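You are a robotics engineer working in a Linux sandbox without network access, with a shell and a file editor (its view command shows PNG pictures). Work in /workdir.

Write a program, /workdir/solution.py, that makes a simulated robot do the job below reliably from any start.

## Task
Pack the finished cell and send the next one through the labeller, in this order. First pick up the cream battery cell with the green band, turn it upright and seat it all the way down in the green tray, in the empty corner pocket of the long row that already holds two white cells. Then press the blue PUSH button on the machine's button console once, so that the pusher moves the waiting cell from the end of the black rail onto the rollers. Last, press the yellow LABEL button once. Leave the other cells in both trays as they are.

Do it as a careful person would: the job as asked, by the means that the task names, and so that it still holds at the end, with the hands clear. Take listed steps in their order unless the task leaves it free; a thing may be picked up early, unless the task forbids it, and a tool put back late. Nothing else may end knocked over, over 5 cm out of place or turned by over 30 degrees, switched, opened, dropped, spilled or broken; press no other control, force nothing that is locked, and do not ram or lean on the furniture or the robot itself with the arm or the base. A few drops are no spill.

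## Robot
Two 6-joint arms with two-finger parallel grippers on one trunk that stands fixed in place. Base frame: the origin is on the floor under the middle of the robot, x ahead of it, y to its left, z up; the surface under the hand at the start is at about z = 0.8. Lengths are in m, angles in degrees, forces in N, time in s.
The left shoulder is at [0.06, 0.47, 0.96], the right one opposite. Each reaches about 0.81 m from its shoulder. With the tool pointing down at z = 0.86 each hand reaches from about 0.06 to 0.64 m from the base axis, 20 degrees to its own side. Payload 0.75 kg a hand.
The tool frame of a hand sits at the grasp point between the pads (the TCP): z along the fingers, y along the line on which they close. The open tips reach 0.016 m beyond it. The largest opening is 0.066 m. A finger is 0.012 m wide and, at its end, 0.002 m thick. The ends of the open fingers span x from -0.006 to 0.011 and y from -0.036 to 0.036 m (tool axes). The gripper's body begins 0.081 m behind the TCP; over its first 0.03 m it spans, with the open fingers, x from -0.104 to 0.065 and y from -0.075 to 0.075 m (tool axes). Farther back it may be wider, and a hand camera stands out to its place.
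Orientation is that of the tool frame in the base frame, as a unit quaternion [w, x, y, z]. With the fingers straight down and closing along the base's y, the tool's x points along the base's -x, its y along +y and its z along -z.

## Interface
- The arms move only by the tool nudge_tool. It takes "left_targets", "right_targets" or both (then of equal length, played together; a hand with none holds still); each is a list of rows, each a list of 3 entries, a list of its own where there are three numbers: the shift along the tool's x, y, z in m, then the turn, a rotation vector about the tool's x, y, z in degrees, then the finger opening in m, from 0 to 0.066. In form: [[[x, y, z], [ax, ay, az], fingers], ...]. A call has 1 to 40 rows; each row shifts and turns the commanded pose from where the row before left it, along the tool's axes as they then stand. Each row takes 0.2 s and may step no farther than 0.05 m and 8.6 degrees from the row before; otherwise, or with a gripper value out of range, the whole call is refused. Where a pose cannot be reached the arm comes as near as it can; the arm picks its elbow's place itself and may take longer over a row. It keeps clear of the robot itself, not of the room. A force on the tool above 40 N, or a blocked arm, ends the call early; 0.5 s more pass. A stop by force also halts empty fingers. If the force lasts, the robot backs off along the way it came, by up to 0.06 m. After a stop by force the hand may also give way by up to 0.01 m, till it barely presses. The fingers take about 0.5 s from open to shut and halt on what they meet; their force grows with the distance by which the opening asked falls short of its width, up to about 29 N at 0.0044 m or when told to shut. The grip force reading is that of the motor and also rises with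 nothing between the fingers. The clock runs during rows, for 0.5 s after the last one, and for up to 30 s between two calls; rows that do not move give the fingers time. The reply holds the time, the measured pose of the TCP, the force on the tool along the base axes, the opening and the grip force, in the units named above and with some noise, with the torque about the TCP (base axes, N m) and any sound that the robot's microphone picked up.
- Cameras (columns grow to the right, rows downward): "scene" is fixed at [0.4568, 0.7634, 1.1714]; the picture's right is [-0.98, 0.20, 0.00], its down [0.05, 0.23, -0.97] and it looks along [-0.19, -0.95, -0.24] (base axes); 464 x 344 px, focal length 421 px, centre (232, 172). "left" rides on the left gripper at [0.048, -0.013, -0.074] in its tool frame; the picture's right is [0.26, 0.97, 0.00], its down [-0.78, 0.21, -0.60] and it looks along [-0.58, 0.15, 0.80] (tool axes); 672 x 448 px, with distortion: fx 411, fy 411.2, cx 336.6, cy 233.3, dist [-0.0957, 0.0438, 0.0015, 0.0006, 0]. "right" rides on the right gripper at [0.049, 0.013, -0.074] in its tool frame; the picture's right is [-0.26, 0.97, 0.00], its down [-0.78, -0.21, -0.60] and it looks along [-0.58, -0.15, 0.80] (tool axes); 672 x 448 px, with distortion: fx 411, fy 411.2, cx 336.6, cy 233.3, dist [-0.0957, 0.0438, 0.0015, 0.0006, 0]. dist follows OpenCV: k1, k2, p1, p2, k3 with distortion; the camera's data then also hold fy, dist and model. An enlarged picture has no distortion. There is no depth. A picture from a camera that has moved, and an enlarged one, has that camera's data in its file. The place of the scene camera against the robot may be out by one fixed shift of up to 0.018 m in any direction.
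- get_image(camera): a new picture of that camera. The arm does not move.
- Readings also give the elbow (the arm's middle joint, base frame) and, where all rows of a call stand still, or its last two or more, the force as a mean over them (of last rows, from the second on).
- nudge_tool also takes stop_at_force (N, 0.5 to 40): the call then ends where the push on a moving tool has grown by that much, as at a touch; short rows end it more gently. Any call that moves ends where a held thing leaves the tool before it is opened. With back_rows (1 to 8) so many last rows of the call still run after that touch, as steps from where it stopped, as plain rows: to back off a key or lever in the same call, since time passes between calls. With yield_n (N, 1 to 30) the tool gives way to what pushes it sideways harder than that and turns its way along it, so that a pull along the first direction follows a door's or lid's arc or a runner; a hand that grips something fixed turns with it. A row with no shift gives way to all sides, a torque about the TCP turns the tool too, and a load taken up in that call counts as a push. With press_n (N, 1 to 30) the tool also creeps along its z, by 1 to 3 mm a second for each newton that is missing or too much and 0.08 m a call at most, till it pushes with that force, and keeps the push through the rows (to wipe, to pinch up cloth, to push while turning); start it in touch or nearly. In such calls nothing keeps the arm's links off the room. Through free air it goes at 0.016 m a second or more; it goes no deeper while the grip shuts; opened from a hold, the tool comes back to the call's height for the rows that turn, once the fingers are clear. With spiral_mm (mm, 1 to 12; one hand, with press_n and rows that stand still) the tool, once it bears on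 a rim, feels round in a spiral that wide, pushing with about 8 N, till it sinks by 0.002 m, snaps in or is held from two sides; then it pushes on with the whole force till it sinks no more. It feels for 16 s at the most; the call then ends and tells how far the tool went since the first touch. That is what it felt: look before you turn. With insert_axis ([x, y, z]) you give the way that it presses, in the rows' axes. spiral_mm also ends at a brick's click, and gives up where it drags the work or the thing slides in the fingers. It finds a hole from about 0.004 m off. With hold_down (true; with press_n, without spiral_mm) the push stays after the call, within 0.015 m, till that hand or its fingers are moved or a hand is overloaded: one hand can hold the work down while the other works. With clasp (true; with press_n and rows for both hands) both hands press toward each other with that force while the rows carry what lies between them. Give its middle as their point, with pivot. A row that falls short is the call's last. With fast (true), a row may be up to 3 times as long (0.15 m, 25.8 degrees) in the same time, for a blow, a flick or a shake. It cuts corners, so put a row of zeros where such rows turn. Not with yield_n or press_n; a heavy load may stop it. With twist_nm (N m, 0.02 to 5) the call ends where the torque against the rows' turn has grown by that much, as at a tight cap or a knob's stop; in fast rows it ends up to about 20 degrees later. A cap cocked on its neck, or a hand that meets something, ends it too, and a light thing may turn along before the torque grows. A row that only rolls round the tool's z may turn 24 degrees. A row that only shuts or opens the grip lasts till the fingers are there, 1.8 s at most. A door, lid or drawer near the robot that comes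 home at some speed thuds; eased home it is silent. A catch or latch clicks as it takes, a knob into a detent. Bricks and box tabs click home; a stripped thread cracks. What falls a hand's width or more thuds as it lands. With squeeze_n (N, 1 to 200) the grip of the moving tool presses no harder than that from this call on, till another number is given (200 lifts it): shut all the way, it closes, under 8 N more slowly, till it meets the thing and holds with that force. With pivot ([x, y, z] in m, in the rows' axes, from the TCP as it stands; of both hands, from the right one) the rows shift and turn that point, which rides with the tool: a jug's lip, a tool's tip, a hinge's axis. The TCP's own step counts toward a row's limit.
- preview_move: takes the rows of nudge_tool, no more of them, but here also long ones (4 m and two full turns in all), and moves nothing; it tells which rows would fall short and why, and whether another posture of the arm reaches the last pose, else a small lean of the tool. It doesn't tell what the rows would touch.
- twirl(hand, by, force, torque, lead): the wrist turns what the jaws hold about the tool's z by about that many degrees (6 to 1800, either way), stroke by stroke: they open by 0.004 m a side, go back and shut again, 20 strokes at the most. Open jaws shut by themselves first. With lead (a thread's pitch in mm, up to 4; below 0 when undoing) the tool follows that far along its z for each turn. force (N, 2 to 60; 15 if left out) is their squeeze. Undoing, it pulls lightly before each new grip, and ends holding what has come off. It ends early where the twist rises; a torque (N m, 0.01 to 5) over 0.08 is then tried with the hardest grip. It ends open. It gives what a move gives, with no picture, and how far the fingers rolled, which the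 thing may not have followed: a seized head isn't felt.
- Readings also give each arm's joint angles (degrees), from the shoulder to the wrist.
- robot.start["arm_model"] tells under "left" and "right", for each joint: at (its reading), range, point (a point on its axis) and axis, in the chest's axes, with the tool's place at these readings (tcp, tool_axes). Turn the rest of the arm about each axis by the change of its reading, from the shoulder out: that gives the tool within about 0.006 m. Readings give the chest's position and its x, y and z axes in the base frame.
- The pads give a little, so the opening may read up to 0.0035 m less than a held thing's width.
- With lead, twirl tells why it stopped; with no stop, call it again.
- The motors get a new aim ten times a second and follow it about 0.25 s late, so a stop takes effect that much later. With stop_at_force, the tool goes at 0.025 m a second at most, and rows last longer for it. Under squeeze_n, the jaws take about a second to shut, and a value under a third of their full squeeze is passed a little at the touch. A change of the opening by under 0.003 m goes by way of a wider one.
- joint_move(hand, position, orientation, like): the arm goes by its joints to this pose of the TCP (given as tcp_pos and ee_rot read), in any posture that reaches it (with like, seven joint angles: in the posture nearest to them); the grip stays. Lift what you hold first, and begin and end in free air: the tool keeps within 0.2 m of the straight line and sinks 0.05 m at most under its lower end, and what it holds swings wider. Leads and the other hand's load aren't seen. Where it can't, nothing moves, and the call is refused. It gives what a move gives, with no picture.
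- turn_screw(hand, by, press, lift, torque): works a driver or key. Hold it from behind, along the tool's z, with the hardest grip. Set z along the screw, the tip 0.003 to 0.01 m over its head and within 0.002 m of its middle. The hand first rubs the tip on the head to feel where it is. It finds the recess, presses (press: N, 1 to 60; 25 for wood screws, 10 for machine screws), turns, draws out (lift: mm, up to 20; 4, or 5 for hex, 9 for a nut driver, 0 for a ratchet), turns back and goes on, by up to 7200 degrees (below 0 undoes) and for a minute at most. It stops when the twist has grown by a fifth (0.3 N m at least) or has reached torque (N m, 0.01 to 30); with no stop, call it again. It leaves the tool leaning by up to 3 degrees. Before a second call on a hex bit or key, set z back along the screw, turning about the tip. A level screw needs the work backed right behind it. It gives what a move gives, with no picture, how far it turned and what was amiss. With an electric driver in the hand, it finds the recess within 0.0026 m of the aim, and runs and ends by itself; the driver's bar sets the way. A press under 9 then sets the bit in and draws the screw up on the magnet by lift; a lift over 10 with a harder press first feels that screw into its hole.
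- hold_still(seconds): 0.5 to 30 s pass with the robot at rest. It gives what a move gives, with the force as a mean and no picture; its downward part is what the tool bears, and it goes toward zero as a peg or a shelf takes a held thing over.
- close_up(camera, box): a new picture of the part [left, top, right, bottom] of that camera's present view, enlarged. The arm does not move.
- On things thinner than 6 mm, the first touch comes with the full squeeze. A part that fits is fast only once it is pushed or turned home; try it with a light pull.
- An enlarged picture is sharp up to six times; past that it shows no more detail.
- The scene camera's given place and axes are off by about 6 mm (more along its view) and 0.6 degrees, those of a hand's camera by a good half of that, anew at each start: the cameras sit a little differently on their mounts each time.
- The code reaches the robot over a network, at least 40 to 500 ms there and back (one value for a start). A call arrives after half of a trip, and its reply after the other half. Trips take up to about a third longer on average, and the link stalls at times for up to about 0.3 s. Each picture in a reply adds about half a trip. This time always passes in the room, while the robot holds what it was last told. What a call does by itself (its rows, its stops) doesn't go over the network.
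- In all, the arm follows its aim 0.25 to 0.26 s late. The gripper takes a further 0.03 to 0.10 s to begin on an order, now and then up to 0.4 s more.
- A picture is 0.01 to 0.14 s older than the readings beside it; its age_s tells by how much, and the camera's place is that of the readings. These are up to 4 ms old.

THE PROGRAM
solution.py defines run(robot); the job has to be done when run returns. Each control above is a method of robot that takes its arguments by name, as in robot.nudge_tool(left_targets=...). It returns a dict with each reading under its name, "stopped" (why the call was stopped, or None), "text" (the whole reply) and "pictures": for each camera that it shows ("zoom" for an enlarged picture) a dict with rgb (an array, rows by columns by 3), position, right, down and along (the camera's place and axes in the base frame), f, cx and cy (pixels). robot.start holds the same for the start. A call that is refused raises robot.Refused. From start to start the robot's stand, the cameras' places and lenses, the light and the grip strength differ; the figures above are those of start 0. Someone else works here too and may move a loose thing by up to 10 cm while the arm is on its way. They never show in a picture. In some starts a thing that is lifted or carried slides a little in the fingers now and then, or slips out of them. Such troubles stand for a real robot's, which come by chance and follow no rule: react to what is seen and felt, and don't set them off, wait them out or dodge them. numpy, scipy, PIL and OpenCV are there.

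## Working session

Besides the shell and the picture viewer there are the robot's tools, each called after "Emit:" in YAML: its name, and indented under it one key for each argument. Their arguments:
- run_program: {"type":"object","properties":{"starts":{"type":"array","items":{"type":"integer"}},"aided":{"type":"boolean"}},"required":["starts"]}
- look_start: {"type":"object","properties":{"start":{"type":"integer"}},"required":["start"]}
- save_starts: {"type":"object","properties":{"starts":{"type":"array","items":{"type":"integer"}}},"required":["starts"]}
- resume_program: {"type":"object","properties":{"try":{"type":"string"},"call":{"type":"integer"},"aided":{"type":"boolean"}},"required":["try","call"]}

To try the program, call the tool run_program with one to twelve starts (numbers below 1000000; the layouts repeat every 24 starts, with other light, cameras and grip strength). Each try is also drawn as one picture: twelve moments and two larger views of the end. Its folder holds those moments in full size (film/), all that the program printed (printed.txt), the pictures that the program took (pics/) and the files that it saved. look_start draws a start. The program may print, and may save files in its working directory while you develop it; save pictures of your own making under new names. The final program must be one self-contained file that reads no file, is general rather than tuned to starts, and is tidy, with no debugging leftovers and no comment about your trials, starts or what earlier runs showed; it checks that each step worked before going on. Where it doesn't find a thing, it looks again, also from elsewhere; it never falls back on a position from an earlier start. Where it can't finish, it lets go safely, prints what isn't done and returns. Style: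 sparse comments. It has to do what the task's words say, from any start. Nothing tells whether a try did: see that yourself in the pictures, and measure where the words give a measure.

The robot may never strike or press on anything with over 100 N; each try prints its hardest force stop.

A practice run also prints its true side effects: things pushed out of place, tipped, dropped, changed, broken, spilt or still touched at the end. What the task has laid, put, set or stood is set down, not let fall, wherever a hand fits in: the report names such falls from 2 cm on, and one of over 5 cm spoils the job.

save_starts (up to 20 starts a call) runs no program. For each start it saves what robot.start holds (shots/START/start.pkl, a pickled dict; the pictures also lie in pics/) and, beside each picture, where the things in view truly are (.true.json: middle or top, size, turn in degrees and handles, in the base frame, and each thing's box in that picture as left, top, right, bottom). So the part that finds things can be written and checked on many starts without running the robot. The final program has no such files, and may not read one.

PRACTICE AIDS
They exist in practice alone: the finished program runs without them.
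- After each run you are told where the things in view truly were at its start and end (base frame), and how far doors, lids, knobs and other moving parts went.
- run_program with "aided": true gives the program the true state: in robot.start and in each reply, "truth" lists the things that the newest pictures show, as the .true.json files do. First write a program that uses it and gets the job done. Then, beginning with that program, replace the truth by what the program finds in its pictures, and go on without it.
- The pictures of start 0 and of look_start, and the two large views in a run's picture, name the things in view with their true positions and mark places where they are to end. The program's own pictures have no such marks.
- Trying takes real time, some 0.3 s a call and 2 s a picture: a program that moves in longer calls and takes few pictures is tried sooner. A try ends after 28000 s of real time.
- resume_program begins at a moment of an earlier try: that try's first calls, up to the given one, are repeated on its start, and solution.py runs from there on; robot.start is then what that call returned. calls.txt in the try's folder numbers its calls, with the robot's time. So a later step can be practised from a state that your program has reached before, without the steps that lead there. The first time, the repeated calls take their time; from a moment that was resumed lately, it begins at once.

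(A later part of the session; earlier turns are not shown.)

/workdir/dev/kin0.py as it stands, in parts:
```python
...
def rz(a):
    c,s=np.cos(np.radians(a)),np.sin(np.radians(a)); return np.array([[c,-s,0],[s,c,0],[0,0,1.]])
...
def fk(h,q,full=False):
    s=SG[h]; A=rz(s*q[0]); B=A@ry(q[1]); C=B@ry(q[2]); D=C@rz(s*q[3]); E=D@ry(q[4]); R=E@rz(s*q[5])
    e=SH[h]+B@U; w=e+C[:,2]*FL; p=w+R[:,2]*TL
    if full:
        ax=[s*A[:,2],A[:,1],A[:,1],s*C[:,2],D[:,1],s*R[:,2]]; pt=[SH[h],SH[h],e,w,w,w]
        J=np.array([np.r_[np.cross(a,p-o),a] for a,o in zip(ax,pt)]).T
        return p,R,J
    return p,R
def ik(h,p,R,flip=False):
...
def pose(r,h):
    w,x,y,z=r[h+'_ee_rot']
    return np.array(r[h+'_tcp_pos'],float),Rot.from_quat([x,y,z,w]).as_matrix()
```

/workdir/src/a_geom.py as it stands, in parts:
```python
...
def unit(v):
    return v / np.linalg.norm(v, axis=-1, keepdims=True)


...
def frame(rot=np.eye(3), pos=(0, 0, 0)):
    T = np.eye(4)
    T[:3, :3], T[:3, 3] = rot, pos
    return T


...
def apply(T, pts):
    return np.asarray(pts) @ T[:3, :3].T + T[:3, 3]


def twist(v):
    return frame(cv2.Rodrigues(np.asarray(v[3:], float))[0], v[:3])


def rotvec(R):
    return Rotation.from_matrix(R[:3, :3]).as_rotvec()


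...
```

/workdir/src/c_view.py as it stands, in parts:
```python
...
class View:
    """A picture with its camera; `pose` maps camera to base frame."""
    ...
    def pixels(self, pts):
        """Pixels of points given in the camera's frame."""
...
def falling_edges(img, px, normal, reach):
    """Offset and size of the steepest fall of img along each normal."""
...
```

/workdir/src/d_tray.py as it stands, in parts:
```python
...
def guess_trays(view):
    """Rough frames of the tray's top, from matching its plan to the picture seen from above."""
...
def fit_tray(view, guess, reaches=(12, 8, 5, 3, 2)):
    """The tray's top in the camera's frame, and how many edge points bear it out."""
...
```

Emit:
run_program:
  starts: [3,4,5,6,7]
  aided: true

```text
start 3: the program ran to its end; ended at 68 s after 68 calls; force stops 0; side effects: none; picture: runs/007_start3/film.png
truly, at the start (base frame, m): labelled cell middle [0.38, 0.195, 0.811], turned 0.0 degrees; green finished tray pocket two top [0.371, 0.067, 0.803], turned 180.0 degrees; blue push button middle [0.517, 0.031, 0.857], slid to -0.0 (shut 0.0, open 0.003); yellow label button middle [0.517, -0.009, 0.857], slid to -0.0 (shut 0.0, open 0.003); stock cell middle [0.371, -0.047, 0.838], turned -90.0 degrees; stock cell middle [0.371, -0.009, 0.838], turned -90.0 degrees; stock cell middle [0.409, -0.047, 0.838], turned -90.0 degrees; green finished tray middle [0.39, 0.01, 0.813], turned 180.0 degrees; white feed button middle [0.517, 0.071, 0.857], slid to -0.0 (shut 0.0, open 0.003); new cell middle [0.519, 0.153, 0.838], turned -61.0 degrees; new cell middle [0.519, 0.191, 0.838], turned -99.0 degrees; red emergency stop middle [0.517, -0.142, 0.877], slid to 0.0 (shut 0.0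, open 0.006); new cell middle [0.519, 0.229, 0.838], turned 94.0 degrees; black reset button middle [0.517, -0.089, 0.857], slid to -0.0 (shut 0.0, open 0.003); green cycle button middle [0.517, -0.049, 0.857], slid to -0.0 (shut 0.0, open 0.003); new cell middle [0.519, 0.267, 0.838], turned -111.0 degrees
truly, at the end (base frame, m): labelled cell middle [0.38, 0.195, 0.811], turned 0.0 degrees; green finished tray pocket two top [0.371, 0.067, 0.803], turned 180.0 degrees; blue push button middle [0.517, 0.031, 0.857], slid to -0.0 (shut 0.0, open 0.003); yellow label button middle [0.517, -0.009, 0.857], slid to -0.0 (shut 0.0, open 0.003); new cell middle [0.519, 0.267, 0.838], turned -111.0 degrees; new cell middle [0.519, 0.229, 0.838], turned 94.0 degrees; red emergency stop middle [0.517, -0.142, 0.877], slid to 0.0 (shut 0.0, open 0.006); cleaning brush middle [0.52, -0.37, 0.817], turned -96.0 degrees; stock cell middle [0.371, -0.047, 0.838], turned -90.0 degrees; new cell middle [0.519, 0.191, 0.838], turned -99.0 degrees; stock cell middle [0.409, -0.047, 0.838], turned -90.0 degrees; new cell middle [0.557, 0.267, 0.838], turned 129.0 degrees
truly, parts that move: blue push button slides from 0 (shut) to 3 (open) mm: -0 at the start, -0 to -0 on the way, -0 at the end; yellow label button slides from 0 (shut) to 3 (open) mm: -0 at the start, -0 to -0 on the way, -0 at the end; white feed button slides from 0 (shut) to 3 (open) mm: -0 at the start, -0 to -0 on the way, -0 at the end; red emergency stop slides from 0 (shut) to 6 (open) mm: 0 at the start, 0 to 0 on the way, 0 at the end; black reset button slides from 0 (shut) to 3 (open) mm: -0 at the start, -0 to -0 on the way, -0 at the end; green cycle button slides from 0 (shut) to 3 (open) mm: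 -0 at the start, -0 to -0 on the way, -0 at the end; red main switch turns from 0 (shut) to 90 (open) degrees: 90 at the start, 90 to 90 on the way, 90 at the end
-40 5 4.5 labelled cell [0.38, 0.195, 0.811] 0.0
-40 5 4.5 green finished tray [0.39, 0.01, 0.813] 180.0

start 4: the program crashed; ended at 29 s after 29 calls; force stops 0; side effects: none; picture: runs/007_start4/film.png
truly, at the start (base frame, m): labelled cell middle [0.38, 0.145, 0.811], turned 0.0 degrees; green finished tray pocket two top [0.371, 0.017, 0.803], turned 180.0 degrees; blue push button middle [0.517, -0.019, 0.857], slid to -0.0 (shut 0.0, open 0.003); yellow label button middle [0.517, -0.059, 0.857], slid to -0.0 (shut 0.0, open 0.003); stock cell middle [0.371, -0.097, 0.838], turned -90.0 degrees; stock cell middle [0.371, -0.059, 0.838], turned -90.0 degrees; stock cell middle [0.409, -0.097, 0.838], turned -90.0 degrees; green finished tray middle [0.39, -0.04, 0.813], turned 180.0 degrees; new cell middle [0.519, 0.179, 0.838], turned 94.0 degrees; new cell middle [0.519, 0.141, 0.838], turned -99.0 degrees; new cell middle [0.519, 0.217, 0.838], turned -111.0 degrees; new cell middle [0.519, 0.103, 0.838], turned -61.0 degrees; red emergency stop middle [0.517, -0.192, 0.877], slid to 0.0 (shut 0.0, open 0.006); white feed button middle [0.517, 0.021, 0.857], slid to -0.0 (shut 0.0, open 0.003); black reset button middle [0.517, -0.139, 0.857], slid to -0.0 (shut 0.0, open 0.003); green cycle button middle [0.517, -0.099, 0.857], slid to -0.0 (shut 0.0, open 0.003)
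truly, at the end (base frame, m): labelled cell middle [0.38, 0.145, 0.811], turned 0.0 degrees; green finished tray pocket two top [0.371, 0.017, 0.803], turned 180.0 degrees; blue push button middle [0.517, -0.019, 0.857], slid to -0.0 (shut 0.0, open 0.003); yellow label button middle [0.517, -0.059, 0.857], slid to -0.0 (shut 0.0, open 0.003); stock cell middle [0.371, -0.059, 0.838], turned -90.0 degrees; stock cell middle [0.371, -0.097, 0.838], turned -90.0 degrees; green finished tray middle [0.39, -0.04, 0.813], turned 180.0 degrees; stock cell middle [0.409, -0.097, 0.838], turned -90.0 degrees; white feed button middle [0.517, 0.021, 0.857], slid to -0.0 (shut 0.0, open 0.003); green cycle button middle [0.517, -0.099, 0.857], slid to -0.0 (shut 0.0, open 0.003); new cell middle [0.519, 0.103, 0.838], turned -61.0 degrees; black reset button middle [0.517, -0.139, 0.857], slid to -0.0 (shut 0.0, open 0.003); new cell middle [0.519, 0.141, 0.838], turned -99.0 degrees; red emergency stop middle [0.517, -0.192, 0.877], slid to 0.0 (shut 0.0, open 0.006); purple returned cell middle [0.557, 0.103, 0.838], turned -20.0 degrees; new cell middle [0.519, 0.179, 0.838], turned 94.0 degrees
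truly, parts that move: blue push button slides from 0 (shut) to 3 (open) mm: -0 at the start, -0 to -0 on the way, -0 at the end; yellow label button slides from 0 (shut) to 3 (open) mm: -0 at the start, -0 to -0 on the way, -0 at the end; red emergency stop slides from 0 (shut) to 6 (open) mm: 0 at the start, 0 to 0 on the way, 0 at the end; white feed button slides from 0 (shut) to 3 (open) mm: -0 at the start, -0 to -0 on the way, -0 at the end; black reset button slides from 0 (shut) to 3 (open) mm: -0 at the start, -0 to -0 on the way, -0 at the end; green cycle button slides from 0 (shut) to 3 (open) mm: -0 at the start, -0 to -0 on the way, -0 at the end
-40 5 4.4 labelled cell [0.38, 0.145, 0.811] 0.0
-40 5 4.4 green finished tray [0.39, -0.04, 0.813] 180.0
Traceback (most recent call last):
  File "solution.py", line 75, in run
    main(robot,log)
    ~~~~^^^^^^^^^^^
  File "solution.py", line 106, in main
    L.go(p,R,f'hover {d}'); r=L.pic(f'hover {d}'); st(r)
    ~~~~^^^^^^^^^^^^^^^^^^
  File "solution.py", line 53, in go
    def go(s,p,R,tag='',**kw): s.goq(ik(s.h,np.array(p,float),R),tag,**kw)
                               ~~~~~^^^^^^^^^^^^^^^^^^^^^^^^^^^^^^^^^^^^^^
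  File "solution.py", line 49, in goq
    rows=s.rows(q,step)
  File "solution.py", line 44, in rows
    P=[fk(s.h,q0+(q1-q0)*i/n) for i in range(n+1)]
                  ~~^~~
TypeError: unsupported operand type(s) for -: 'NoneType' and 'float'

start 5: the program crashed; ended at 34 s after 23 calls; force stops 0; side effects: none; picture: runs/007_start5/film.png
truly, at the start (base frame, m): labelled cell middle [0.38, 0.095, 0.811], turned 0.0 degrees; green finished tray pocket two top [0.371, -0.033, 0.803], turned -180.0 degrees; blue push button middle [0.517, -0.069, 0.857], slid to -0.0 (shut 0.0, open 0.003); yellow label button middle [0.517, -0.109, 0.857], slid to -0.0 (shut 0.0, open 0.003); stock cell middle [0.371, -0.147, 0.838], turned -90.0 degrees; red emergency stop middle [0.517, -0.242, 0.877], slid to 0.0 (shut 0.0, open 0.006); stock cell middle [0.409, -0.147, 0.838], turned -90.0 degrees; stock cell middle [0.371, -0.109, 0.838], turned -90.0 degrees; black reset button middle [0.517, -0.189, 0.857], slid to -0.0 (shut 0.0, open 0.003); green cycle button middle [0.517, -0.149, 0.857], slid to -0.0 (shut 0.0, open 0.003); green finished tray middle [0.39, -0.09, 0.813], turned -180.0 degrees; red main switch middle [0.571, -0.242, 0.862], turned to 90.0 degrees (shut 0.0, open 90.0); white feed button middle [0.517, -0.029, 0.857], slid to -0.0 (shut 0.0, open 0.003); new cell middle [0.519, 0.053, 0.838], turned -61.0 degrees; new cell middle [0.519, 0.091, 0.838], turned -99.0 degrees; new cell middle [0.519, 0.129, 0.838], turned 94.0 degrees
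truly, at the end (base frame, m): labelled cell middle [0.38, 0.095, 0.811], turned 0.0 degrees; green finished tray pocket two top [0.371, -0.033, 0.803], turned -180.0 degrees; blue push button middle [0.517, -0.069, 0.857], slid to -0.0 (shut 0.0, open 0.003); yellow label button middle [0.517, -0.109, 0.857], slid to -0.0 (shut 0.0, open 0.003); stock cell middle [0.371, -0.109, 0.838], turned -90.0 degrees; stock cell middle [0.371, -0.147, 0.838], turned -90.0 degrees; green finished tray middle [0.39, -0.09, 0.813], turned -180.0 degrees; stock cell middle [0.409, -0.147, 0.838], turned -90.0 degrees; white feed button middle [0.517, -0.029, 0.857], slid to -0.0 (shut 0.0, open 0.003); green cycle button middle [0.517, -0.149, 0.857], slid to -0.0 (shut 0.0, open 0.003); new cell middle [0.519, 0.053, 0.838], turned -61.0 degrees; black reset button middle [0.517, -0.189, 0.857], slid to -0.0 (shut 0.0, open 0.003); new cell middle [0.519, 0.091, 0.838], turned -99.0 degrees; red emergency stop middle [0.517, -0.242, 0.877], slid to 0.0 (shut 0.0, open 0.006); purple returned cell middle [0.557, 0.053, 0.838], turned -20.0 degrees; new cell middle [0.519, 0.129, 0.838], turned 94.0 degrees
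truly, parts that move: blue push button slides from 0 (shut) to 3 (open) mm: -0 at the start, -0 to -0 on the way, -0 at the end; yellow label button slides from 0 (shut) to 3 (open) mm: -0 at the start, -0 to -0 on the way, -0 at the end; red emergency stop slides from 0 (shut) to 6 (open) mm: 0 at the start, 0 to 0 on the way, 0 at the end; black reset button slides from 0 (shut) to 3 (open) mm: -0 at the start, -0 to -0 on the way, -0 at the end; green cycle button slides from 0 (shut) to 3 (open) mm: -0 at the start, -0 to -0 on the way, -0 at the end; red main switch turns from 0 (shut) to 90 (open) degrees: 90 at the start, 90 to 90 on the way, 90 at the end; white feed button slides from 0 (shut) to 3 (open) mm: -0 at the start, -0 to -0 on the way, -0 at the end
-40 25 5.2 labelled cell [0.38, 0.095, 0.811] 0.0
-40 25 5.2 green finished tray [0.39, -0.09, 0.813] -180.0
Traceback (most recent call last):
  File "solution.py", line 75, in run
    main(robot,log)
    ~~~~^^^^^^^^^^^
  File "solution.py", line 106, in main
    L.go(p,R,f'hover {d}'); r=L.pic(f'hover {d}'); st(r)
    ~~~~^^^^^^^^^^^^^^^^^^
  File "solution.py", line 53, in go
    def go(s,p,R,tag='',**kw): s.goq(ik(s.h,np.array(p,float),R),tag,**kw)
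                               ~~~~~^^^^^^^^^^^^^^^^^^^^^^^^^^^^^^^^^^^^^^
  File "solution.py", line 49, in goq
    rows=s.rows(q,step)
  File "solution.py", line 44, in rows
    P=[fk(s.h,q0+(q1-q0)*i/n) for i in range(n+1)]
                  ~~^~~
TypeError: unsupported operand type(s) for -: 'NoneType' and 'float'

start 6: the program ran to its end; ended at 80 s after 68 calls; force stops 0; side effects: none; picture: runs/007_start6/film.png
truly, at the start (base frame, m): labelled cell middle [0.38, 0.195, 0.811], turned 0.0 degrees; green finished tray pocket two top [0.371, 0.067, 0.803], turned 180.0 degrees; blue push button middle [0.517, 0.031, 0.857], slid to -0.0 (shut 0.0, open 0.003); yellow label button middle [0.517, -0.009, 0.857], slid to -0.0 (shut 0.0, open 0.003); stock cell middle [0.371, -0.047, 0.838], turned -90.0 degrees; stock cell middle [0.371, -0.009, 0.838], turned -90.0 degrees; stock cell middle [0.409, -0.047, 0.838], turned -90.0 degrees; green finished tray middle [0.39, 0.01, 0.813], turned 180.0 degrees; red emergency stop middle [0.517, -0.142, 0.877], slid to 0.0 (shut 0.0, open 0.006); new cell middle [0.519, 0.191, 0.838], turned -99.0 degrees; new cell middle [0.519, 0.153, 0.838], turned -61.0 degrees; new cell middle [0.519, 0.229, 0.838], turned 94.0 degrees; black reset button middle [0.517, -0.089, 0.857], slid to -0.0 (shut 0.0, open 0.003); green cycle button middle [0.517, -0.049, 0.857], slid to -0.0 (shut 0.0, open 0.003); new cell middle [0.519, 0.267, 0.838], turned -111.0 degrees; blue returned cell middle [0.557, 0.191, 0.838], turned -70.0 degrees
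truly, at the end (base frame, m): labelled cell middle [0.38, 0.195, 0.811], turned 0.0 degrees; green finished tray pocket two top [0.371, 0.067, 0.803], turned 180.0 degrees; new cell middle [0.519, 0.267, 0.838], turned -111.0 degrees; new cell middle [0.519, 0.229, 0.838], turned 94.0 degrees; red tester probe middle [0.522, 0.48, 0.856], slid to 0.0 (shut 0.0, open 0.013); red emergency stop middle [0.517, -0.142, 0.877], slid to 0.0 (shut 0.0, open 0.006); cleaning brush middle [0.52, -0.37, 0.817], turned -96.0 degrees; stock cell middle [0.371, -0.047, 0.838], turned -90.0 degrees; new cell middle [0.519, 0.191, 0.838], turned -99.0 degrees; new cell middle [0.557, 0.267, 0.838], turned 129.0 degrees; stock cell middle [0.409, -0.047, 0.838], turned -90.0 degrees
truly, parts that move: blue push button slides from 0 (shut) to 3 (open) mm: -0 at the start, -0 to -0 on the way, -0 at the end; yellow label button slides from 0 (shut) to 3 (open) mm: -0 at the start, -0 to -0 on the way, -0 at the end; red emergency stop slides from 0 (shut) to 6 (open) mm: 0 at the start, 0 to 0 on the way, 0 at the end; black reset button slides from 0 (shut) to 3 (open) mm: -0 at the start, -0 to -0 on the way, -0 at the end; green cycle button slides from 0 (shut) to 3 (open) mm: -0 at the start, -0 to -0 on the way, -0 at the end; white feed button slides from 0 (shut) to 3 (open) mm: -0 at the start, -0 to -0 on the way, -0 at the end; red main switch turns from 0 (shut) to 90 (open) degrees: 90 at the start, 90 to 90 on the way, 90 at the end; red tester probe slides from 0 (shut) to 13 (open) mm: 0 at the start, 0 to 0 on the way, 0 at the end
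-40 5 4.9 labelled cell [0.38, 0.195, 0.811] 0.0
-40 5 4.9 green finished tray [0.39, 0.01, 0.813] 180.0

start 7: the program crashed; ended at 27 s after 29 calls; force stops 0; side effects: none; picture: runs/007_start7/film.png
truly, at the start (base frame, m): labelled cell middle [0.38, 0.145, 0.811], turned 0.0 degrees; green finished tray pocket two top [0.371, 0.017, 0.803], turned 180.0 degrees; blue push button middle [0.517, -0.019, 0.857], slid to -0.0 (shut 0.0, open 0.003); yellow label button middle [0.517, -0.059, 0.857], slid to -0.0 (shut 0.0, open 0.003); stock cell middle [0.371, -0.097, 0.838], turned -90.0 degrees; stock cell middle [0.371, -0.059, 0.838], turned -90.0 degrees; stock cell middle [0.409, -0.097, 0.838], turned -90.0 degrees; green finished tray middle [0.39, -0.04, 0.813], turned 180.0 degrees; red emergency stop middle [0.517, -0.192, 0.877], slid to 0.0 (shut 0.0, open 0.006); green cycle button middle [0.517, -0.099, 0.857], slid to -0.0 (shut 0.0, open 0.003); black reset button middle [0.517, -0.139, 0.857], slid to -0.0 (shut 0.0, open 0.003); white feed button middle [0.517, 0.021, 0.857], slid to -0.0 (shut 0.0, open 0.003); new cell middle [0.519, 0.103, 0.838], turned -61.0 degrees; new cell middle [0.519, 0.141, 0.838], turned -99.0 degrees; new cell middle [0.519, 0.179, 0.838], turned 94.0 degrees; new cell middle [0.519, 0.217, 0.838], turned -111.0 degrees
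truly, at the end (base frame, m): labelled cell middle [0.38, 0.145, 0.811], turned 0.0 degrees; green finished tray pocket two top [0.371, 0.017, 0.803], turned 180.0 degrees; blue push button middle [0.517, -0.019, 0.857], slid to -0.0 (shut 0.0, open 0.003); yellow label button middle [0.517, -0.059, 0.857], slid to -0.0 (shut 0.0, open 0.003); stock cell middle [0.371, -0.059, 0.838], turned -90.0 degrees; stock cell middle [0.371, -0.097, 0.838], turned -90.0 degrees; green finished tray middle [0.39, -0.04, 0.813], turned 180.0 degrees; stock cell middle [0.409, -0.097, 0.838], turned -90.0 degrees; white feed button middle [0.517, 0.021, 0.857], slid to -0.0 (shut 0.0, open 0.003); green cycle button middle [0.517, -0.099, 0.857], slid to -0.0 (shut 0.0, open 0.003); new cell middle [0.519, 0.103, 0.838], turned -61.0 degrees; black reset button middle [0.517, -0.139, 0.857], slid to -0.0 (shut 0.0, open 0.003); new cell middle [0.519, 0.141, 0.838], turned -99.0 degrees; red emergency stop middle [0.517, -0.192, 0.877], slid to 0.0 (shut 0.0, open 0.006); purple returned cell middle [0.557, 0.103, 0.838], turned -20.0 degrees; new cell middle [0.519, 0.179, 0.838], turned 94.0 degrees
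truly, parts that move: blue push button slides from 0 (shut) to 3 (open) mm: -0 at the start, -0 to -0 on the way, -0 at the end; yellow label button slides from 0 (shut) to 3 (open) mm: -0 at the start, -0 to -0 on the way, -0 at the end; red emergency stop slides from 0 (shut) to 6 (open) mm: 0 at the start, 0 to 0 on the way, 0 at the end; green cycle button slides from 0 (shut) to 3 (open) mm: -0 at the start, -0 to -0 on the way, -0 at the end; black reset button slides from 0 (shut) to 3 (open) mm: -0 at the start, -0 to -0 on the way, -0 at the end; white feed button slides from 0 (shut) to 3 (open) mm: -0 at the start, -0 to -0 on the way, -0 at the end; red main switch turns from 0 (shut) to 90 (open) degrees: 90 at the start, 90 to 90 on the way, 90 at the end
-40 5 4.3 labelled cell [0.38, 0.145, 0.811] 0.0
-40 5 4.3 green finished tray [0.39, -0.04, 0.813] 180.0
Traceback (most recent call last):
  File "solution.py", line 75, in run
    main(robot,log)
    ~~~~^^^^^^^^^^^
  File "solution.py", line 106, in main
    L.go(p,R,f'hover {d}'); r=L.pic(f'hover {d}'); st(r)
    ~~~~^^^^^^^^^^^^^^^^^^
  File "solution.py", line 53, in go
    def go(s,p,R,tag='',**kw): s.goq(ik(s.h,np.array(p,float),R),tag,**kw)
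                               ~~~~~^^^^^^^^^^^^^^^^^^^^^^^^^^^^^^^^^^^^^^
  File "solution.py", line 49, in goq
    rows=s.rows(q,step)
  File "solution.py", line 44, in rows
    P=[fk(s.h,q0+(q1-q0)*i/n) for i in range(n+1)]
                  ~~^~~
TypeError: unsupported operand type(s) for -: 'NoneType' and 'float'
```

```bash
cd /workdir; cat > dev/t_err.py <<'E'
import sys,pickle,time
sys.path.insert(0,'/workdir/dev')
import kin0
for f in ('a_geom','c_view','d_tray'): exec(open(f'/workdir/src/{f}.py').read())
np.set_printoptions(precision=1,suppress=True,linewidth=200)
D={}
for run in sys.argv[1:]:
  log=pickle.load(open(run+'/log.pkl','rb'))
  for e in log:
    if e['kind']!='pic' or e['cam']=='scene' or 'hover' in e['tag'] or e['tag']=='x': continue
    v=View(e['pic'])
    T,n=max([fit_tray(v,g) for g in guess_trays(v)],key=lambda f:f[1],default=(None,0))
    if T is None: print(e['tag'],'none'); continue
    tr=next(x for x in e['truth'] if x['name']=='green finished tray')
    W=frame(np.eye(3),np.r_[tr['centre'][:2],0.826])
    if (v.pose@T)[0,0]<0: T=T@frame(rz(180))
    true=W@inv(T); h=e['h']
    tool=frame(*kin0.pose(e['r'],h)[::-1]); mount=inv(tool)@v.pose
    tt=true@inv(mount)
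    q=kin0.ik(h,tool[:3,3],tool[:3,:3]); q2=kin0.ik(h,tt[:3,3],tt[:3,:3])
    print(run[-1],h[0],'%8s'%e['tag'],n,'dp',1000*(tt[:3,3]-tool[:3,3]),'dR',np.degrees(rotvec(true@inv(v.pose))),'q',q.round(),'dq',q2-q if q2 is not None else None)
    D.setdefault((run,h),[]).append((q,mount,T,W,n))
pickle.dump(D,open('dev/errdata.pkl','wb'))
E
python3 dev/t_err.py runs/007_start{3,4,5,6,7} | awk '$1==3||$1==6||$1==4'
```

```text
3 l    -40 5 249 dp [-1.6  1.4  3.1] dR [ 0.7 -0.   0.7] q [61. 17. 73. -2. 85. 22.] dq [ 0.3  0.1 -0.7 -0.5  1.3  1. ]
3 l   -40 25 223 dp [-1.5  2.7  0.7] dR [ 0.5 -0.1  0.8] q [ 68.   4. 111. -16.  46.  38.] dq [ 0.4 -0.3  0.1 -0.7  0.9  1.4]
3 l   -70 10 222 dp [-3.1  2.7  1.5] dR [ 0.6 -0.5  0.7] q [ 52.  14.  88.   3.  68. -19.] dq [ 0.5 -0.7  0.7 -1.   0.1  1.4]
3 l   -10 15 215 dp [-1.   0.5  3.1] dR [0.9 0.1 0.8] q [ 69.  25.  75. -14.  72.  62.] dq [ 0.2  0.4 -1.3 -0.2  1.9  0.7]
3 l   90 -30 281 dp [0.7 2.4 4.1] dR [0.7 0.1 0.4] q [ 44.  26.  71.  23.  63. 127.] dq [-0.  -0.1 -0.9 -0.9  1.3  1.1]
3 l   90 -55 269 dp [2.5 3.1 3.5] dR [0.5 1.2 0. ] q [ 31.  20. 104.  70.  49.  75.] dq [-0.6 -0.  -1.1 -1.9  1.4  2.7]
3 l   70 -55 254 dp [4.3 2.7 2.8] dR [0.4 1.3 0. ] q [25. 29. 77. 57. 76. 79.] dq [-0.5  0.9 -2.1 -0.4  1.8  1.9]
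3 l  100 -40 274 dp [0.9 1.8 4.4] dR [0.9 0.5 0.2] q [ 39.  12.  88.  32.  53. 125.] dq [-0.1  0.1 -1.5 -1.3  1.8  1.6]
3 l   -30 10 232 dp [-1.6  1.3  3.1] dR [0.8 0.1 0.8] q [65. 17. 81. -6. 74. 36.] dq [ 0.3  0.1 -0.8 -0.4  1.5  1. ]
3 r     40 5 241 dp [-4.9 11.7  3.3] dR [ 0.8 -3.9  3. ] q [63. 21. 67. -2. 87. 23.] dq [ 2.4 -0.2 -0.1 -3.1 -2.3 -0.6]
3 r    40 25 201 dp [-9.8 16.   6.7] dR [ 0.9 -3.7  4.9] q [ 68.   7. 106. -16.  47.  38.] dq [ 2.8  0.1 -0.5 -3.6 -1.8 -0.1]
3 r    10 15 217 dp [-5.7 14.8  7.2] dR [ 1.1 -3.6  3.9] q [ 71.  28.  69. -14.  76.  63.] dq [ 2.1  0.3 -1.1 -3.  -1.7 -1.1]
3 r    90 20 200 dp [-7.5  4.8  1.7] dR [-1.  -4.4  3.3] q [ 41.  14.  94.  17.  62. -55.] dq [ 2.5 -1.6  1.8 -3.5 -2.7 -0.5]
3 r     90 0 228 dp [-8.6  8.9  1.8] dR [-0.1 -4.2  3. ] q [ 53.  34.  56.   1.  89. -37.] dq [ 2.7 -1.6  2.5 -3.4 -3.2 -0.3]
3 r  180 -30 253 dp [-8.5  6.9  7.9] dR [-0.  -3.6  4.1] q [  66.   34.   64.  -28.   73. -107.] dq [ 2.  -1.8  2.9 -3.5 -2.9 -0.2]
3 r  180 -50 205 dp [-13.4  10.9   8. ] dR [ 0.  -2.1  5.2] q [ 78.  31.  82. -54.  68. -80.] dq [ 2.  -1.4  1.9 -3.  -2.3 -0.5]
3 r  200 -45 243 dp [-12.1   8.7   8.3] dR [-0.  -3.5  5. ] q [  72.   13.   95.  -46.   51. -105.] dq [ 2.  -1.4  1.9 -4.1 -2.3  0. ]
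3 r    120 0 227 dp [-6.6  6.3  1.8] dR [-0.4 -3.4  2.7] q [ 50.  41.  43.   0.  96. -71.] dq [ 2.  -2.   3.3 -2.9 -3.2 -0.9]
3 r    30 10 229 dp [-5.5 13.5  5. ] dR [ 0.9 -3.8  3.8] q [65. 23. 74. -6. 76. 36.] dq [ 2.4  0.1 -0.6 -3.1 -1.9 -0.8]
4 l    -40 5 259 dp [-3.  -2.4  5.6] dR [-1.7  2.5 -1.8] q [64. 28. 56. -2. 92. 25.] dq [-0.8 -0.  -1.   3.2  0.6 -2.3]
4 l   -40 25 212 dp [-1.8 -1.7  3.8] dR [-0.7  1.9  0. ] q [ 70.  12. 100. -17.  49.  39.] dq [-0.6 -0.2 -0.8  3.   0.6 -2. ]
4 l   -70 10 222 dp [-3.8 -4.3  6. ] dR [-2.   1.5 -0.9] q [ 56.  22.  76.   2.  72. -14.] dq [-0.4 -0.4 -0.4  2.7  0.1 -1.7]
4 l   -10 15 215 dp [-2.1 -1.2  4.1] dR [-0.8  3.  -1.2] q [ 71.  36.  56. -13.  80.  63.] dq [-0.9  0.1 -1.3  3.4  1.  -2.5]
4 l   90 -30 286 dp [-2.2  2.7  9.4] dR [-2.6  0.4 -1.2] q [ 48.  37.  56.  21.  68. 133.] dq [-0.9 -1.9  2.4  3.1 -1.2 -3.1]
4 l   90 -55 233 dp [9.3 4.8 8.7] dR [-2.6 -0.1  1. ] q [37. 25. 96. 68. 45. 81.] dq [-1.5 -0.3  0.2  3.4  0.8 -2.7]
4 l   70 -55 256 dp [ 7.4  3.8 10.7] dR [-3.6 -0.2 -0. ] q [30. 35. 68. 57. 74. 85.] dq [-1.4  0.1 -0.4  3.4  0.9 -2.6]
4 l  100 -40 273 dp [-1.4  1.9 10.3] dR [-2.2 -0.2 -0.8] q [ 44.  20.  78.  29.  54. 133.] dq [-0.7 -1.3  0.9  2.8 -0.3 -2.5]
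4 l   -30 10 231 dp [-2.6 -2.6  5.5] dR [-1.2  2.7 -1.2] q [67. 27. 65. -6. 80. 38.] dq [-0.8  0.2 -1.5  3.2  1.1 -2.3]
6 l    -40 5 254 dp [1.6 3.6 3.2] dR [ 2.4 -0.9  0.7] q [61. 17. 73. -2. 85. 22.] dq [ 0.5  0.7 -1.7 -2.   2.7  1. ]
6 l   -40 25 228 dp [ 2.5  2.2 -0. ] dR [ 2.  -1.2  0.2] q [ 67.   4. 111. -16.  45.  37.] dq [ 0.5  0.6 -0.8 -2.2  2.   1.2]
6 l   -70 10 237 dp [-2.7  2.9 -0.4] dR [ 2.9 -1.5  0.3] q [ 52.  14.  88.   3.  68. -19.] dq [ 1.5  0.1 -0.3 -3.5  1.4  2.5]
6 l   -10 15 215 dp [3.  1.6 4.4] dR [ 2.2 -1.2  0.6] q [ 69.  25.  75. -13.  72.  62.] dq [ 0.4  1.  -2.3 -1.8  3.2  0.5]
6 l   90 -30 277 dp [1.4 2.8 0.5] dR [ 2.7 -0.3 -0.5] q [ 44.  26.  72.  23.  63. 127.] dq [ 0.3  0.9 -2.4 -2.7  2.9  1.4]
6 l   90 -55 244 dp [-1.5 -0.8  0.7] dR [ 1.3  1.3 -2.2] q [ 31.  20. 104.  70.  48.  75.] dq [-0.1  0.9 -2.4 -3.6  2.8  3.1]
6 l   70 -55 253 dp [ 1.6  0.7 -1.2] dR [ 2.3  1.4 -1.8] q [25. 29. 77. 58. 76. 79.] dq [ 0.1  2.  -4.1 -2.5  3.4  3. ]
6 l  100 -40 283 dp [ 2.7  1.7 -0.3] dR [ 2.6  0.9 -0.9] q [ 39.  13.  88.  32.  54. 126.] dq [-0.   1.5 -3.2 -2.6  3.8  1.9]
6 l   -30 10 220 dp [2.5 3.1 3.8] dR [ 2.2 -0.8  0.5] q [64. 17. 80. -6. 74. 36.] dq [ 0.3  0.7 -1.9 -1.7  2.9  0.6]
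6 r     40 5 244 dp [ 4.8  0.3 -7.5] dR [-0.2 -1.4 -1.4] q [63. 21. 68. -2. 87. 23.] dq [ 0.1  0.2  1.2 -1.4 -1.8  1.5]
6 r    40 25 202 dp [ 5.7  1.7 -4.8] dR [ 0.5 -0.8 -0.6] q [ 69.   7. 107. -16.  46.  38.] dq [-0.3  0.8  0.2 -1.4 -1.5  1.4]
6 r    10 15 210 dp [ 3.3 -2.5 -5.6] dR [ 0.4 -1.2 -1. ] q [ 71.  28.  69. -14.  75.  63.] dq [-0.  -0.4  2.  -1.3 -1.9  1.8]
6 r    90 20 196 dp [ 4.   5.5 -4.9] dR [-0.9 -0.5 -1.3] q [ 41.  13.  94.  17.  61. -56.] dq [ 0.8  1.3 -1.1 -1.5 -0.7  2.5]
6 r     90 0 219 dp [ 4.   5.3 -6.9] dR [-0.6 -1.4 -1.4] q [ 53.  34.  56.   0.  89. -37.] dq [ 0.6  1.5 -1.3 -1.5 -0.6  2. ]
6 r  180 -30 247 dp [-2.4  7.1 -6.5] dR [ 0.9 -1.6 -0.7] q [  66.   34.   64.  -28.   73. -108.] dq [ 1.   0.9  0.3 -1.8 -1.4  3. ]
6 r  180 -50 216 dp [-0.4  8.5 -5.6] dR [ 1.4 -0.8  0.3] q [ 77.  30.  82. -54.  67. -81.] dq [ 0.4  1.4 -0.8 -1.2 -1.   2. ]
6 r  200 -45 248 dp [-4.3  8.8 -6.3] dR [ 1.2 -0.9 -0.1] q [  72.   13.   95.  -46.   51. -105.] dq [ 1.1  1.2  0.1 -2.4 -0.9  3.7]
6 r    120 0 220 dp [ 1.6  7.6 -6.2] dR [-0.7 -1.4 -1.6] q [ 50.  40.  44.  -0.  96. -71.] dq [ 0.9  1.8 -2.  -1.5 -0.1  2.3]
6 r    30 10 230 dp [ 4.8 -0.6 -6.5] dR [ 0.  -1.2 -1.2] q [66. 23. 75. -6. 76. 37.] dq [-0.   0.2  1.  -1.3 -1.6  1.5]
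```

```bash
cd /workdir; cat > dev/t_err2.py <<'E'
import sys,pickle,time
sys.path.insert(0,'/workdir/dev')
import kin0
for f in ('a_geom',): exec(open(f'/workdir/src/{f}.py').read())
np.set_printoptions(precision=1,suppress=True,linewidth=200)
D=pickle.load(open('dev/errdata.pkl','rb'))
for (run,h),obs in D.items():
  for mode in (0,1):
    def res(x,prior=True):
        out=[]
        for q,mount,T,W,n in obs:
            p,R,J=kin0.fk(h,q,True)
            tg=-(J[2]*1.0)   # joint torque of a weight at the tcp
            dq=x[:6]+(x[12]*tg*[0,1,0,0,0,0]+x[13]*tg*[0,0,1,0,0,0]+x[14]*tg*[0,0,0,1,1,0]*2 if mode else 0)
            p,R=kin0.fk(h,q+dq)
            C=frame(R,p)@mount@twist(np.r_[x[6:9]/1000,np.radians(x[9:12])])
            E=inv(W)@C@T
            out.append(np.r_[E[:3,3]*1000,np.degrees(rotvec(E))*4])
        out=np.array(out)
        return np.r_[out.ravel(),x[:6]/6,x[6:9]/6,x[9:12]/0.8,x[12:]/10] if prior else out
    f=least_squares(res,np.zeros(15))
    r=res(f.x,False)
    print(run[-1],h[0],mode,'dq',f.x[:6],'mount',f.x[6:12],'sag',f.x[12:],'rms mm',np.sqrt((r[:,:3]**2).mean(0)).round(2),'deg',np.sqrt((r[:,3:]**2).mean())/4)
E
python3 dev/t_err2.py
```

```text
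3 l 0 dq [-0.2  0.1  0.  -0.2  0.4  0.6] mount [-1.7  0.2 -4.8 -0.2  0.2  0.2] sag [0. 0. 0.] rms mm [0.4 0.6 0.7] deg 0.2429697362910862
3 l 1 dq [-0.2  1.2  0.1 -0.2  0.5  0.6] mount [-1.6  0.5 -5.2 -0.2  0.1  0.1] sag [-2.  -0.4 -0.4] rms mm [0.5 0.6 0.3] deg 0.23673248463143398
3 r 0 dq [ 2.  -0.4  0.5 -3.3 -2.3 -0.8] mount [ 5.5  0.7 -1.8 -0.   0.2  0. ] sag [0. 0. 0.] rms mm [0.6 0.8 0.6] deg 0.18557226965033302
3 r 1 dq [ 2.  -1.5  1.6 -3.4 -2.3 -0.9] mount [ 5.5  0.2 -0.6  0.   0.3  0.1] sag [ 1.8 -3.1  1.4] rms mm [0.4 0.5 0.5] deg 0.1526359891754286
4 l 0 dq [-0.8 -0.2 -0.1  3.1 -0.  -2.2] mount [-0.8  3.8 -1.6  0.1 -0.   0.1] sag [0. 0. 0.] rms mm [0.5 0.6 0.6] deg 0.24707354930272377
4 l 1 dq [-0.8 -0.3  1.1  3.2 -0.  -2.2] mount [-1.1  3.7 -0.8  0.  -0.   0.1] sag [-0.1 -3.3  0.3] rms mm [0.5 0.5 0.3] deg 0.24093392951123468
5 l 0 dq [ 0.4  0.1  0.  -0.4 -0.2 -0. ] mount [-7.8 -0.4  5.1 -0.5  0.1 -0. ] sag [0. 0. 0.] rms mm [ 2.8 11.9  3. ] deg 0.4443532235682527
5 l 1 dq [ 0.5  5.7 -4.5 -0.6  0.1  0.2] mount [-6.7  1.   2.4 -0.5 -0.1 -0.1] sag [-8.6 10.3 -0.7] rms mm [ 2.5 11.5  3.2] deg 0.3931978935553571
6 l 0 dq [ 0.2  0.7 -1.  -2.   1.8  1. ] mount [-2.6 -0.4 -3.7 -0.1  0.2  0.2] sag [0. 0. 0.] rms mm [0.6 0.7 1.3] deg 0.3371634237379325
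6 l 1 dq [ 0.2  2.5 -1.7 -2.1  1.9  1. ] mount [-2.2  0.1 -4.5 -0.2  0.1  0.1] sag [-3.3  1.9 -0.6] rms mm [0.6 0.7 0.6] deg 0.33737372734156135
6 r 0 dq [ 0.6 -0.   0.3 -1.2 -0.7  1.9] mount [-3.1  0.5  7.   0.  -0.2 -0. ] sag [0. 0. 0.] rms mm [0.5 0.3 0.7] deg 0.14018617852416276
6 r 1 dq [ 0.6 -0.3  0.4 -1.2 -0.7  1.9] mount [-3.1  0.5  7.   0.  -0.2 -0. ] sag [ 0.5  0.  -0.2] rms mm [0.5 0.3 0.6] deg 0.1403972039304089
7 l 0 dq [ 1.2  0.1  0.2 -3.2 -1.   1.2] mount [ 0.8 -5.4 -6.4 -0.   0.3  0.2] sag [0. 0. 0.] rms mm [1.  1.1 1.2] deg 0.42956229578016336
7 l 1 dq [ 1.2  1.2 -0.1 -3.2 -1.   1.2] mount [ 0.9 -5.3 -6.4 -0.1  0.3  0.2] sag [-2.   0.6  0.2] rms mm [1.  1.1 1.1] deg 0.42722776421784986
```

```bash
cd /workdir; python3 - <<'E'
import pickle,cv2,numpy as np
rows=[]
for s in (3,6):
    log=pickle.load(open(f'runs/007_start{s}/log.pkl','rb'))
    P=[e for e in log if e['kind']=='pic']
    row=[]
    for h in ('left','right'):
        mx=np.max([e['pic']['rgb'] for e in P if e['cam']==h],0)
        row.append(cv2.resize(mx[60:300,130:560,::-1],None,fx=2,fy=2,interpolation=cv2.INTER_CUBIC))
    rows.append(np.hstack(row))
    if s==3: hov=np.hstack([cv2.resize(e['pic']['rgb'][:,:,::-1],(573,382)) for e in P if 'hover' in e['tag']])
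im=np.vstack(rows); im=(255*(im/255.)**0.6).astype(np.uint8)
cv2.imwrite('pics/m1.png',np.vstack([im[:,:1719],hov]))
E
```

```text
(no output)
```

View /workdir/pics/m1.png

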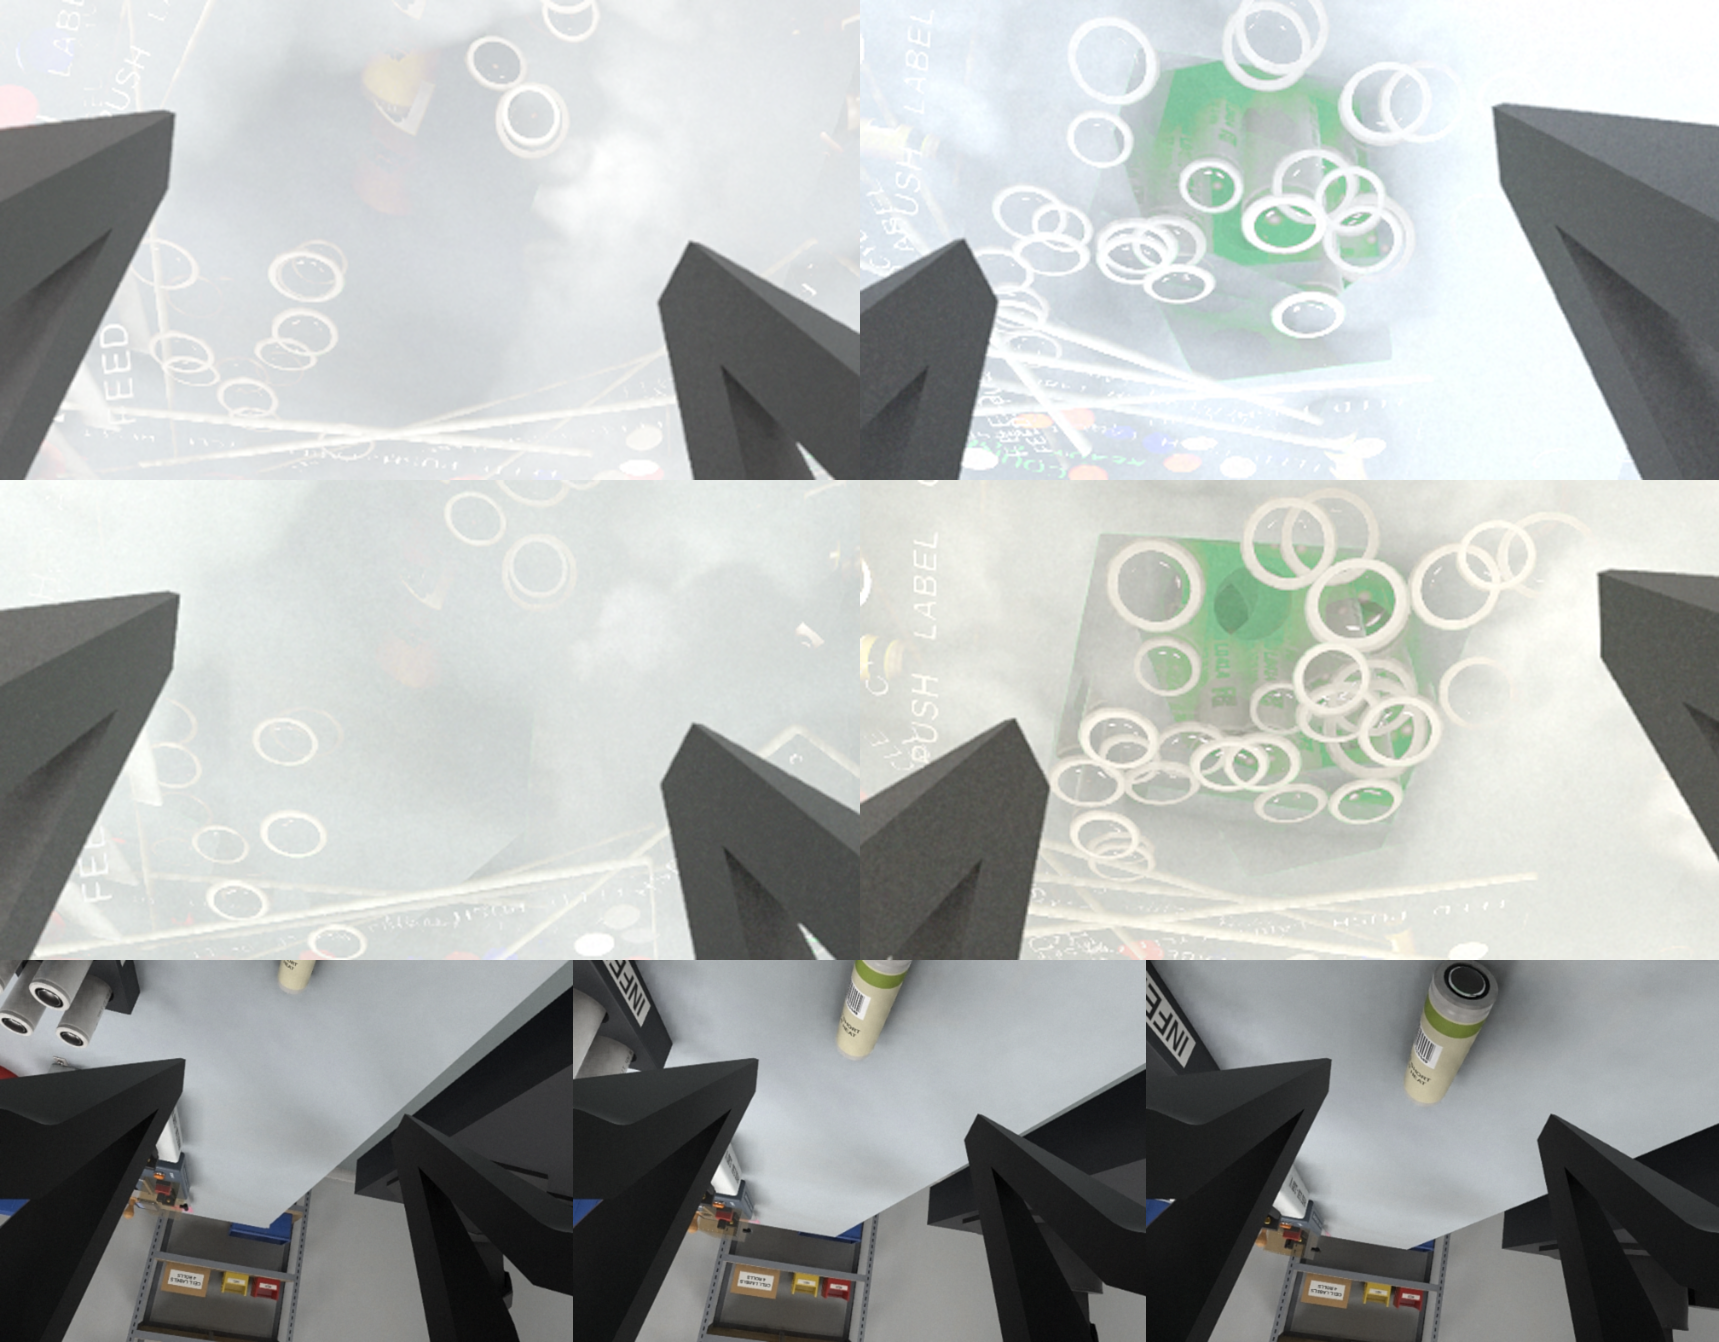

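```bash
cd /workdir; cat > dev/t_finger.py <<'E'
import sys,pickle,time
sys.path.insert(0,'/workdir/dev')
import kin0
for f in ('a_geom','c_view'): exec(open(f'/workdir/src/{f}.py').read())
np.set_printoptions(precision=1,suppress=True,linewidth=200)
BA={(3,'left'):[-1.6,.5,-5.2,-.2,.1,.1],(3,'right'):[5.5,.2,-.6,0,.3,.1],(4,'left'):[-1.1,3.7,-.8,0,0,.1],(6,'left'):[-2.2,.1,-4.5,-.2,.1,.1],(6,'right'):[-3.1,.5,7,0,-.2,0],(7,'left'):[.9,-5.3,-6.4,-.1,.3,.2]}
S=[]
for (s,h),m in BA.items():
    log=pickle.load(open(f'runs/007_start{s}/log.pkl','rb'))
    P=[e for e in log if e['kind']=='pic' and e['cam']==h]
    v=View(P[0]['pic']); img=np.max([View(e['pic']).rgb.mean(-1) for e in P],0)
    M=[inv(frame(*kin0.pose(e['r'],h)[::-1]))@View(e['pic']).pose for e in P]
    mount=frame(Rotation.from_matrix([a[:3,:3] for a in M]).mean().as_matrix(),np.mean([a[:3,3] for a in M],0))
    S.append((s,h,v,img,mount,np.array(m,float),P[0]['r'][h+'_grip_width']))
def outline(g,w):
    # g in mm: x+,x-,z tip, slope of the lower edge, x and y slope of the upper edge, thickness
    xp,xm,z,s1,s2,s3,th=g; P=[];N=[]
    for sg in (-1,1):
        y=w/2*1000
        for a,b in (([xp+s2*20,y+th+s3*20,z-20],[xp,y+th,z]),([xp,y,z],[xm,y,z]),([xm,y,z],[xm+s1*30,y,z-30])):
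            a,b=np.array(a)*[1,sg,1]/1000,np.array(b)*[1,sg,1]/1000
            t=np.linspace(.15,.85,10)[:,None]; P.append(a+(b-a)*t); N.append(np.tile(unit(b-a)*-sg,(10,1)))
    return np.vstack(P),np.vstack(N)
g=np.array([6,-6,16,0,.4,.2,2.]); ms=np.array([x[5][:3] for x in S])
for reach in (25,15,8,4,3):
    H=[]
    for (s,h,v,img,mount,m,w),mm in zip(S,ms):
        C=inv(mount@twist(np.r_[mm/1000,np.radians(m[3:])])); P,N=outline(g,w)
        px=v.pixels(apply(C,P)); al=v.pixels(apply(C,P+1e-4*N))-px; n=unit(al[:,::-1]*[1,-1])
        off,fall=falling_edges(-img,px,n,reach); H.append((px+n*off[:,None],n,fall))
    def res(x):
        out=[]
        for (s,h,v,img,mount,m,w),mm,(hit,n,fall) in zip(S,x[7:].reshape(-1,3),H):
            C=inv(mount@twist(np.r_[mm/1000,np.radians(m[3:])])); P,N=outline(x[:7],w)
            out.append(((v.pixels(apply(C,P))-hit)*n).sum(1)); out.append((mm-m[:3])/1.0)
        return np.r_[np.concatenate(out),(x[6]-2)*10]
    f=least_squares(res,np.r_[g,ms.ravel()],loss='soft_l1'); g=f.x[:7]; ms=f.x[7:].reshape(-1,3)
    print(reach,g.round(3).tolist(),np.sqrt(np.mean(f.fun**2)),np.median([h[2] for h in H]))
for x,m in zip(S,ms): print(x[0],x[1],x[5][:3],m,x[6])
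E
python3 dev/t_finger.py
```

```text
25 [9.368, -1.371, 14.16, -0.16, 0.222, 0.61, 2.042] 1.6087813194089131 112.68599
15 [8.929, -0.897, 14.707, -0.193, 0.198, 0.392, 2.002] 1.155163954954382 116.35985
8 [8.943, -0.871, 14.721, -0.195, 0.188, 0.477, 2.01] 1.1339648002970075 116.08942
4 [8.944, -0.874, 14.722, -0.195, 0.183, 0.498, 2.011] 1.1133601479420971 116.28415
3 [8.949, -0.867, 14.721, -0.196, 0.186, 0.49, 2.009] 1.0217667905826833 115.45636
3 left [-1.6  0.5 -5.2] [-1.1  0.9 -4.2] 0.066
3 right [ 5.5  0.2 -0.6] [ 4.2  0.5 -1.1] 0.066
4 left [-1.1  3.7 -0.8] [-0.4  2.8 -0.4] 0.0659
6 left [-2.2  0.1 -4.5] [-1.6  0.7 -4.4] 0.0661
6 right [-3.1  0.5  7. ] [-3.9 -0.2  6.9] 0.0661
7 left [ 0.9 -5.3 -6.4] [ 2.1 -3.6 -6.5] 0.066
```

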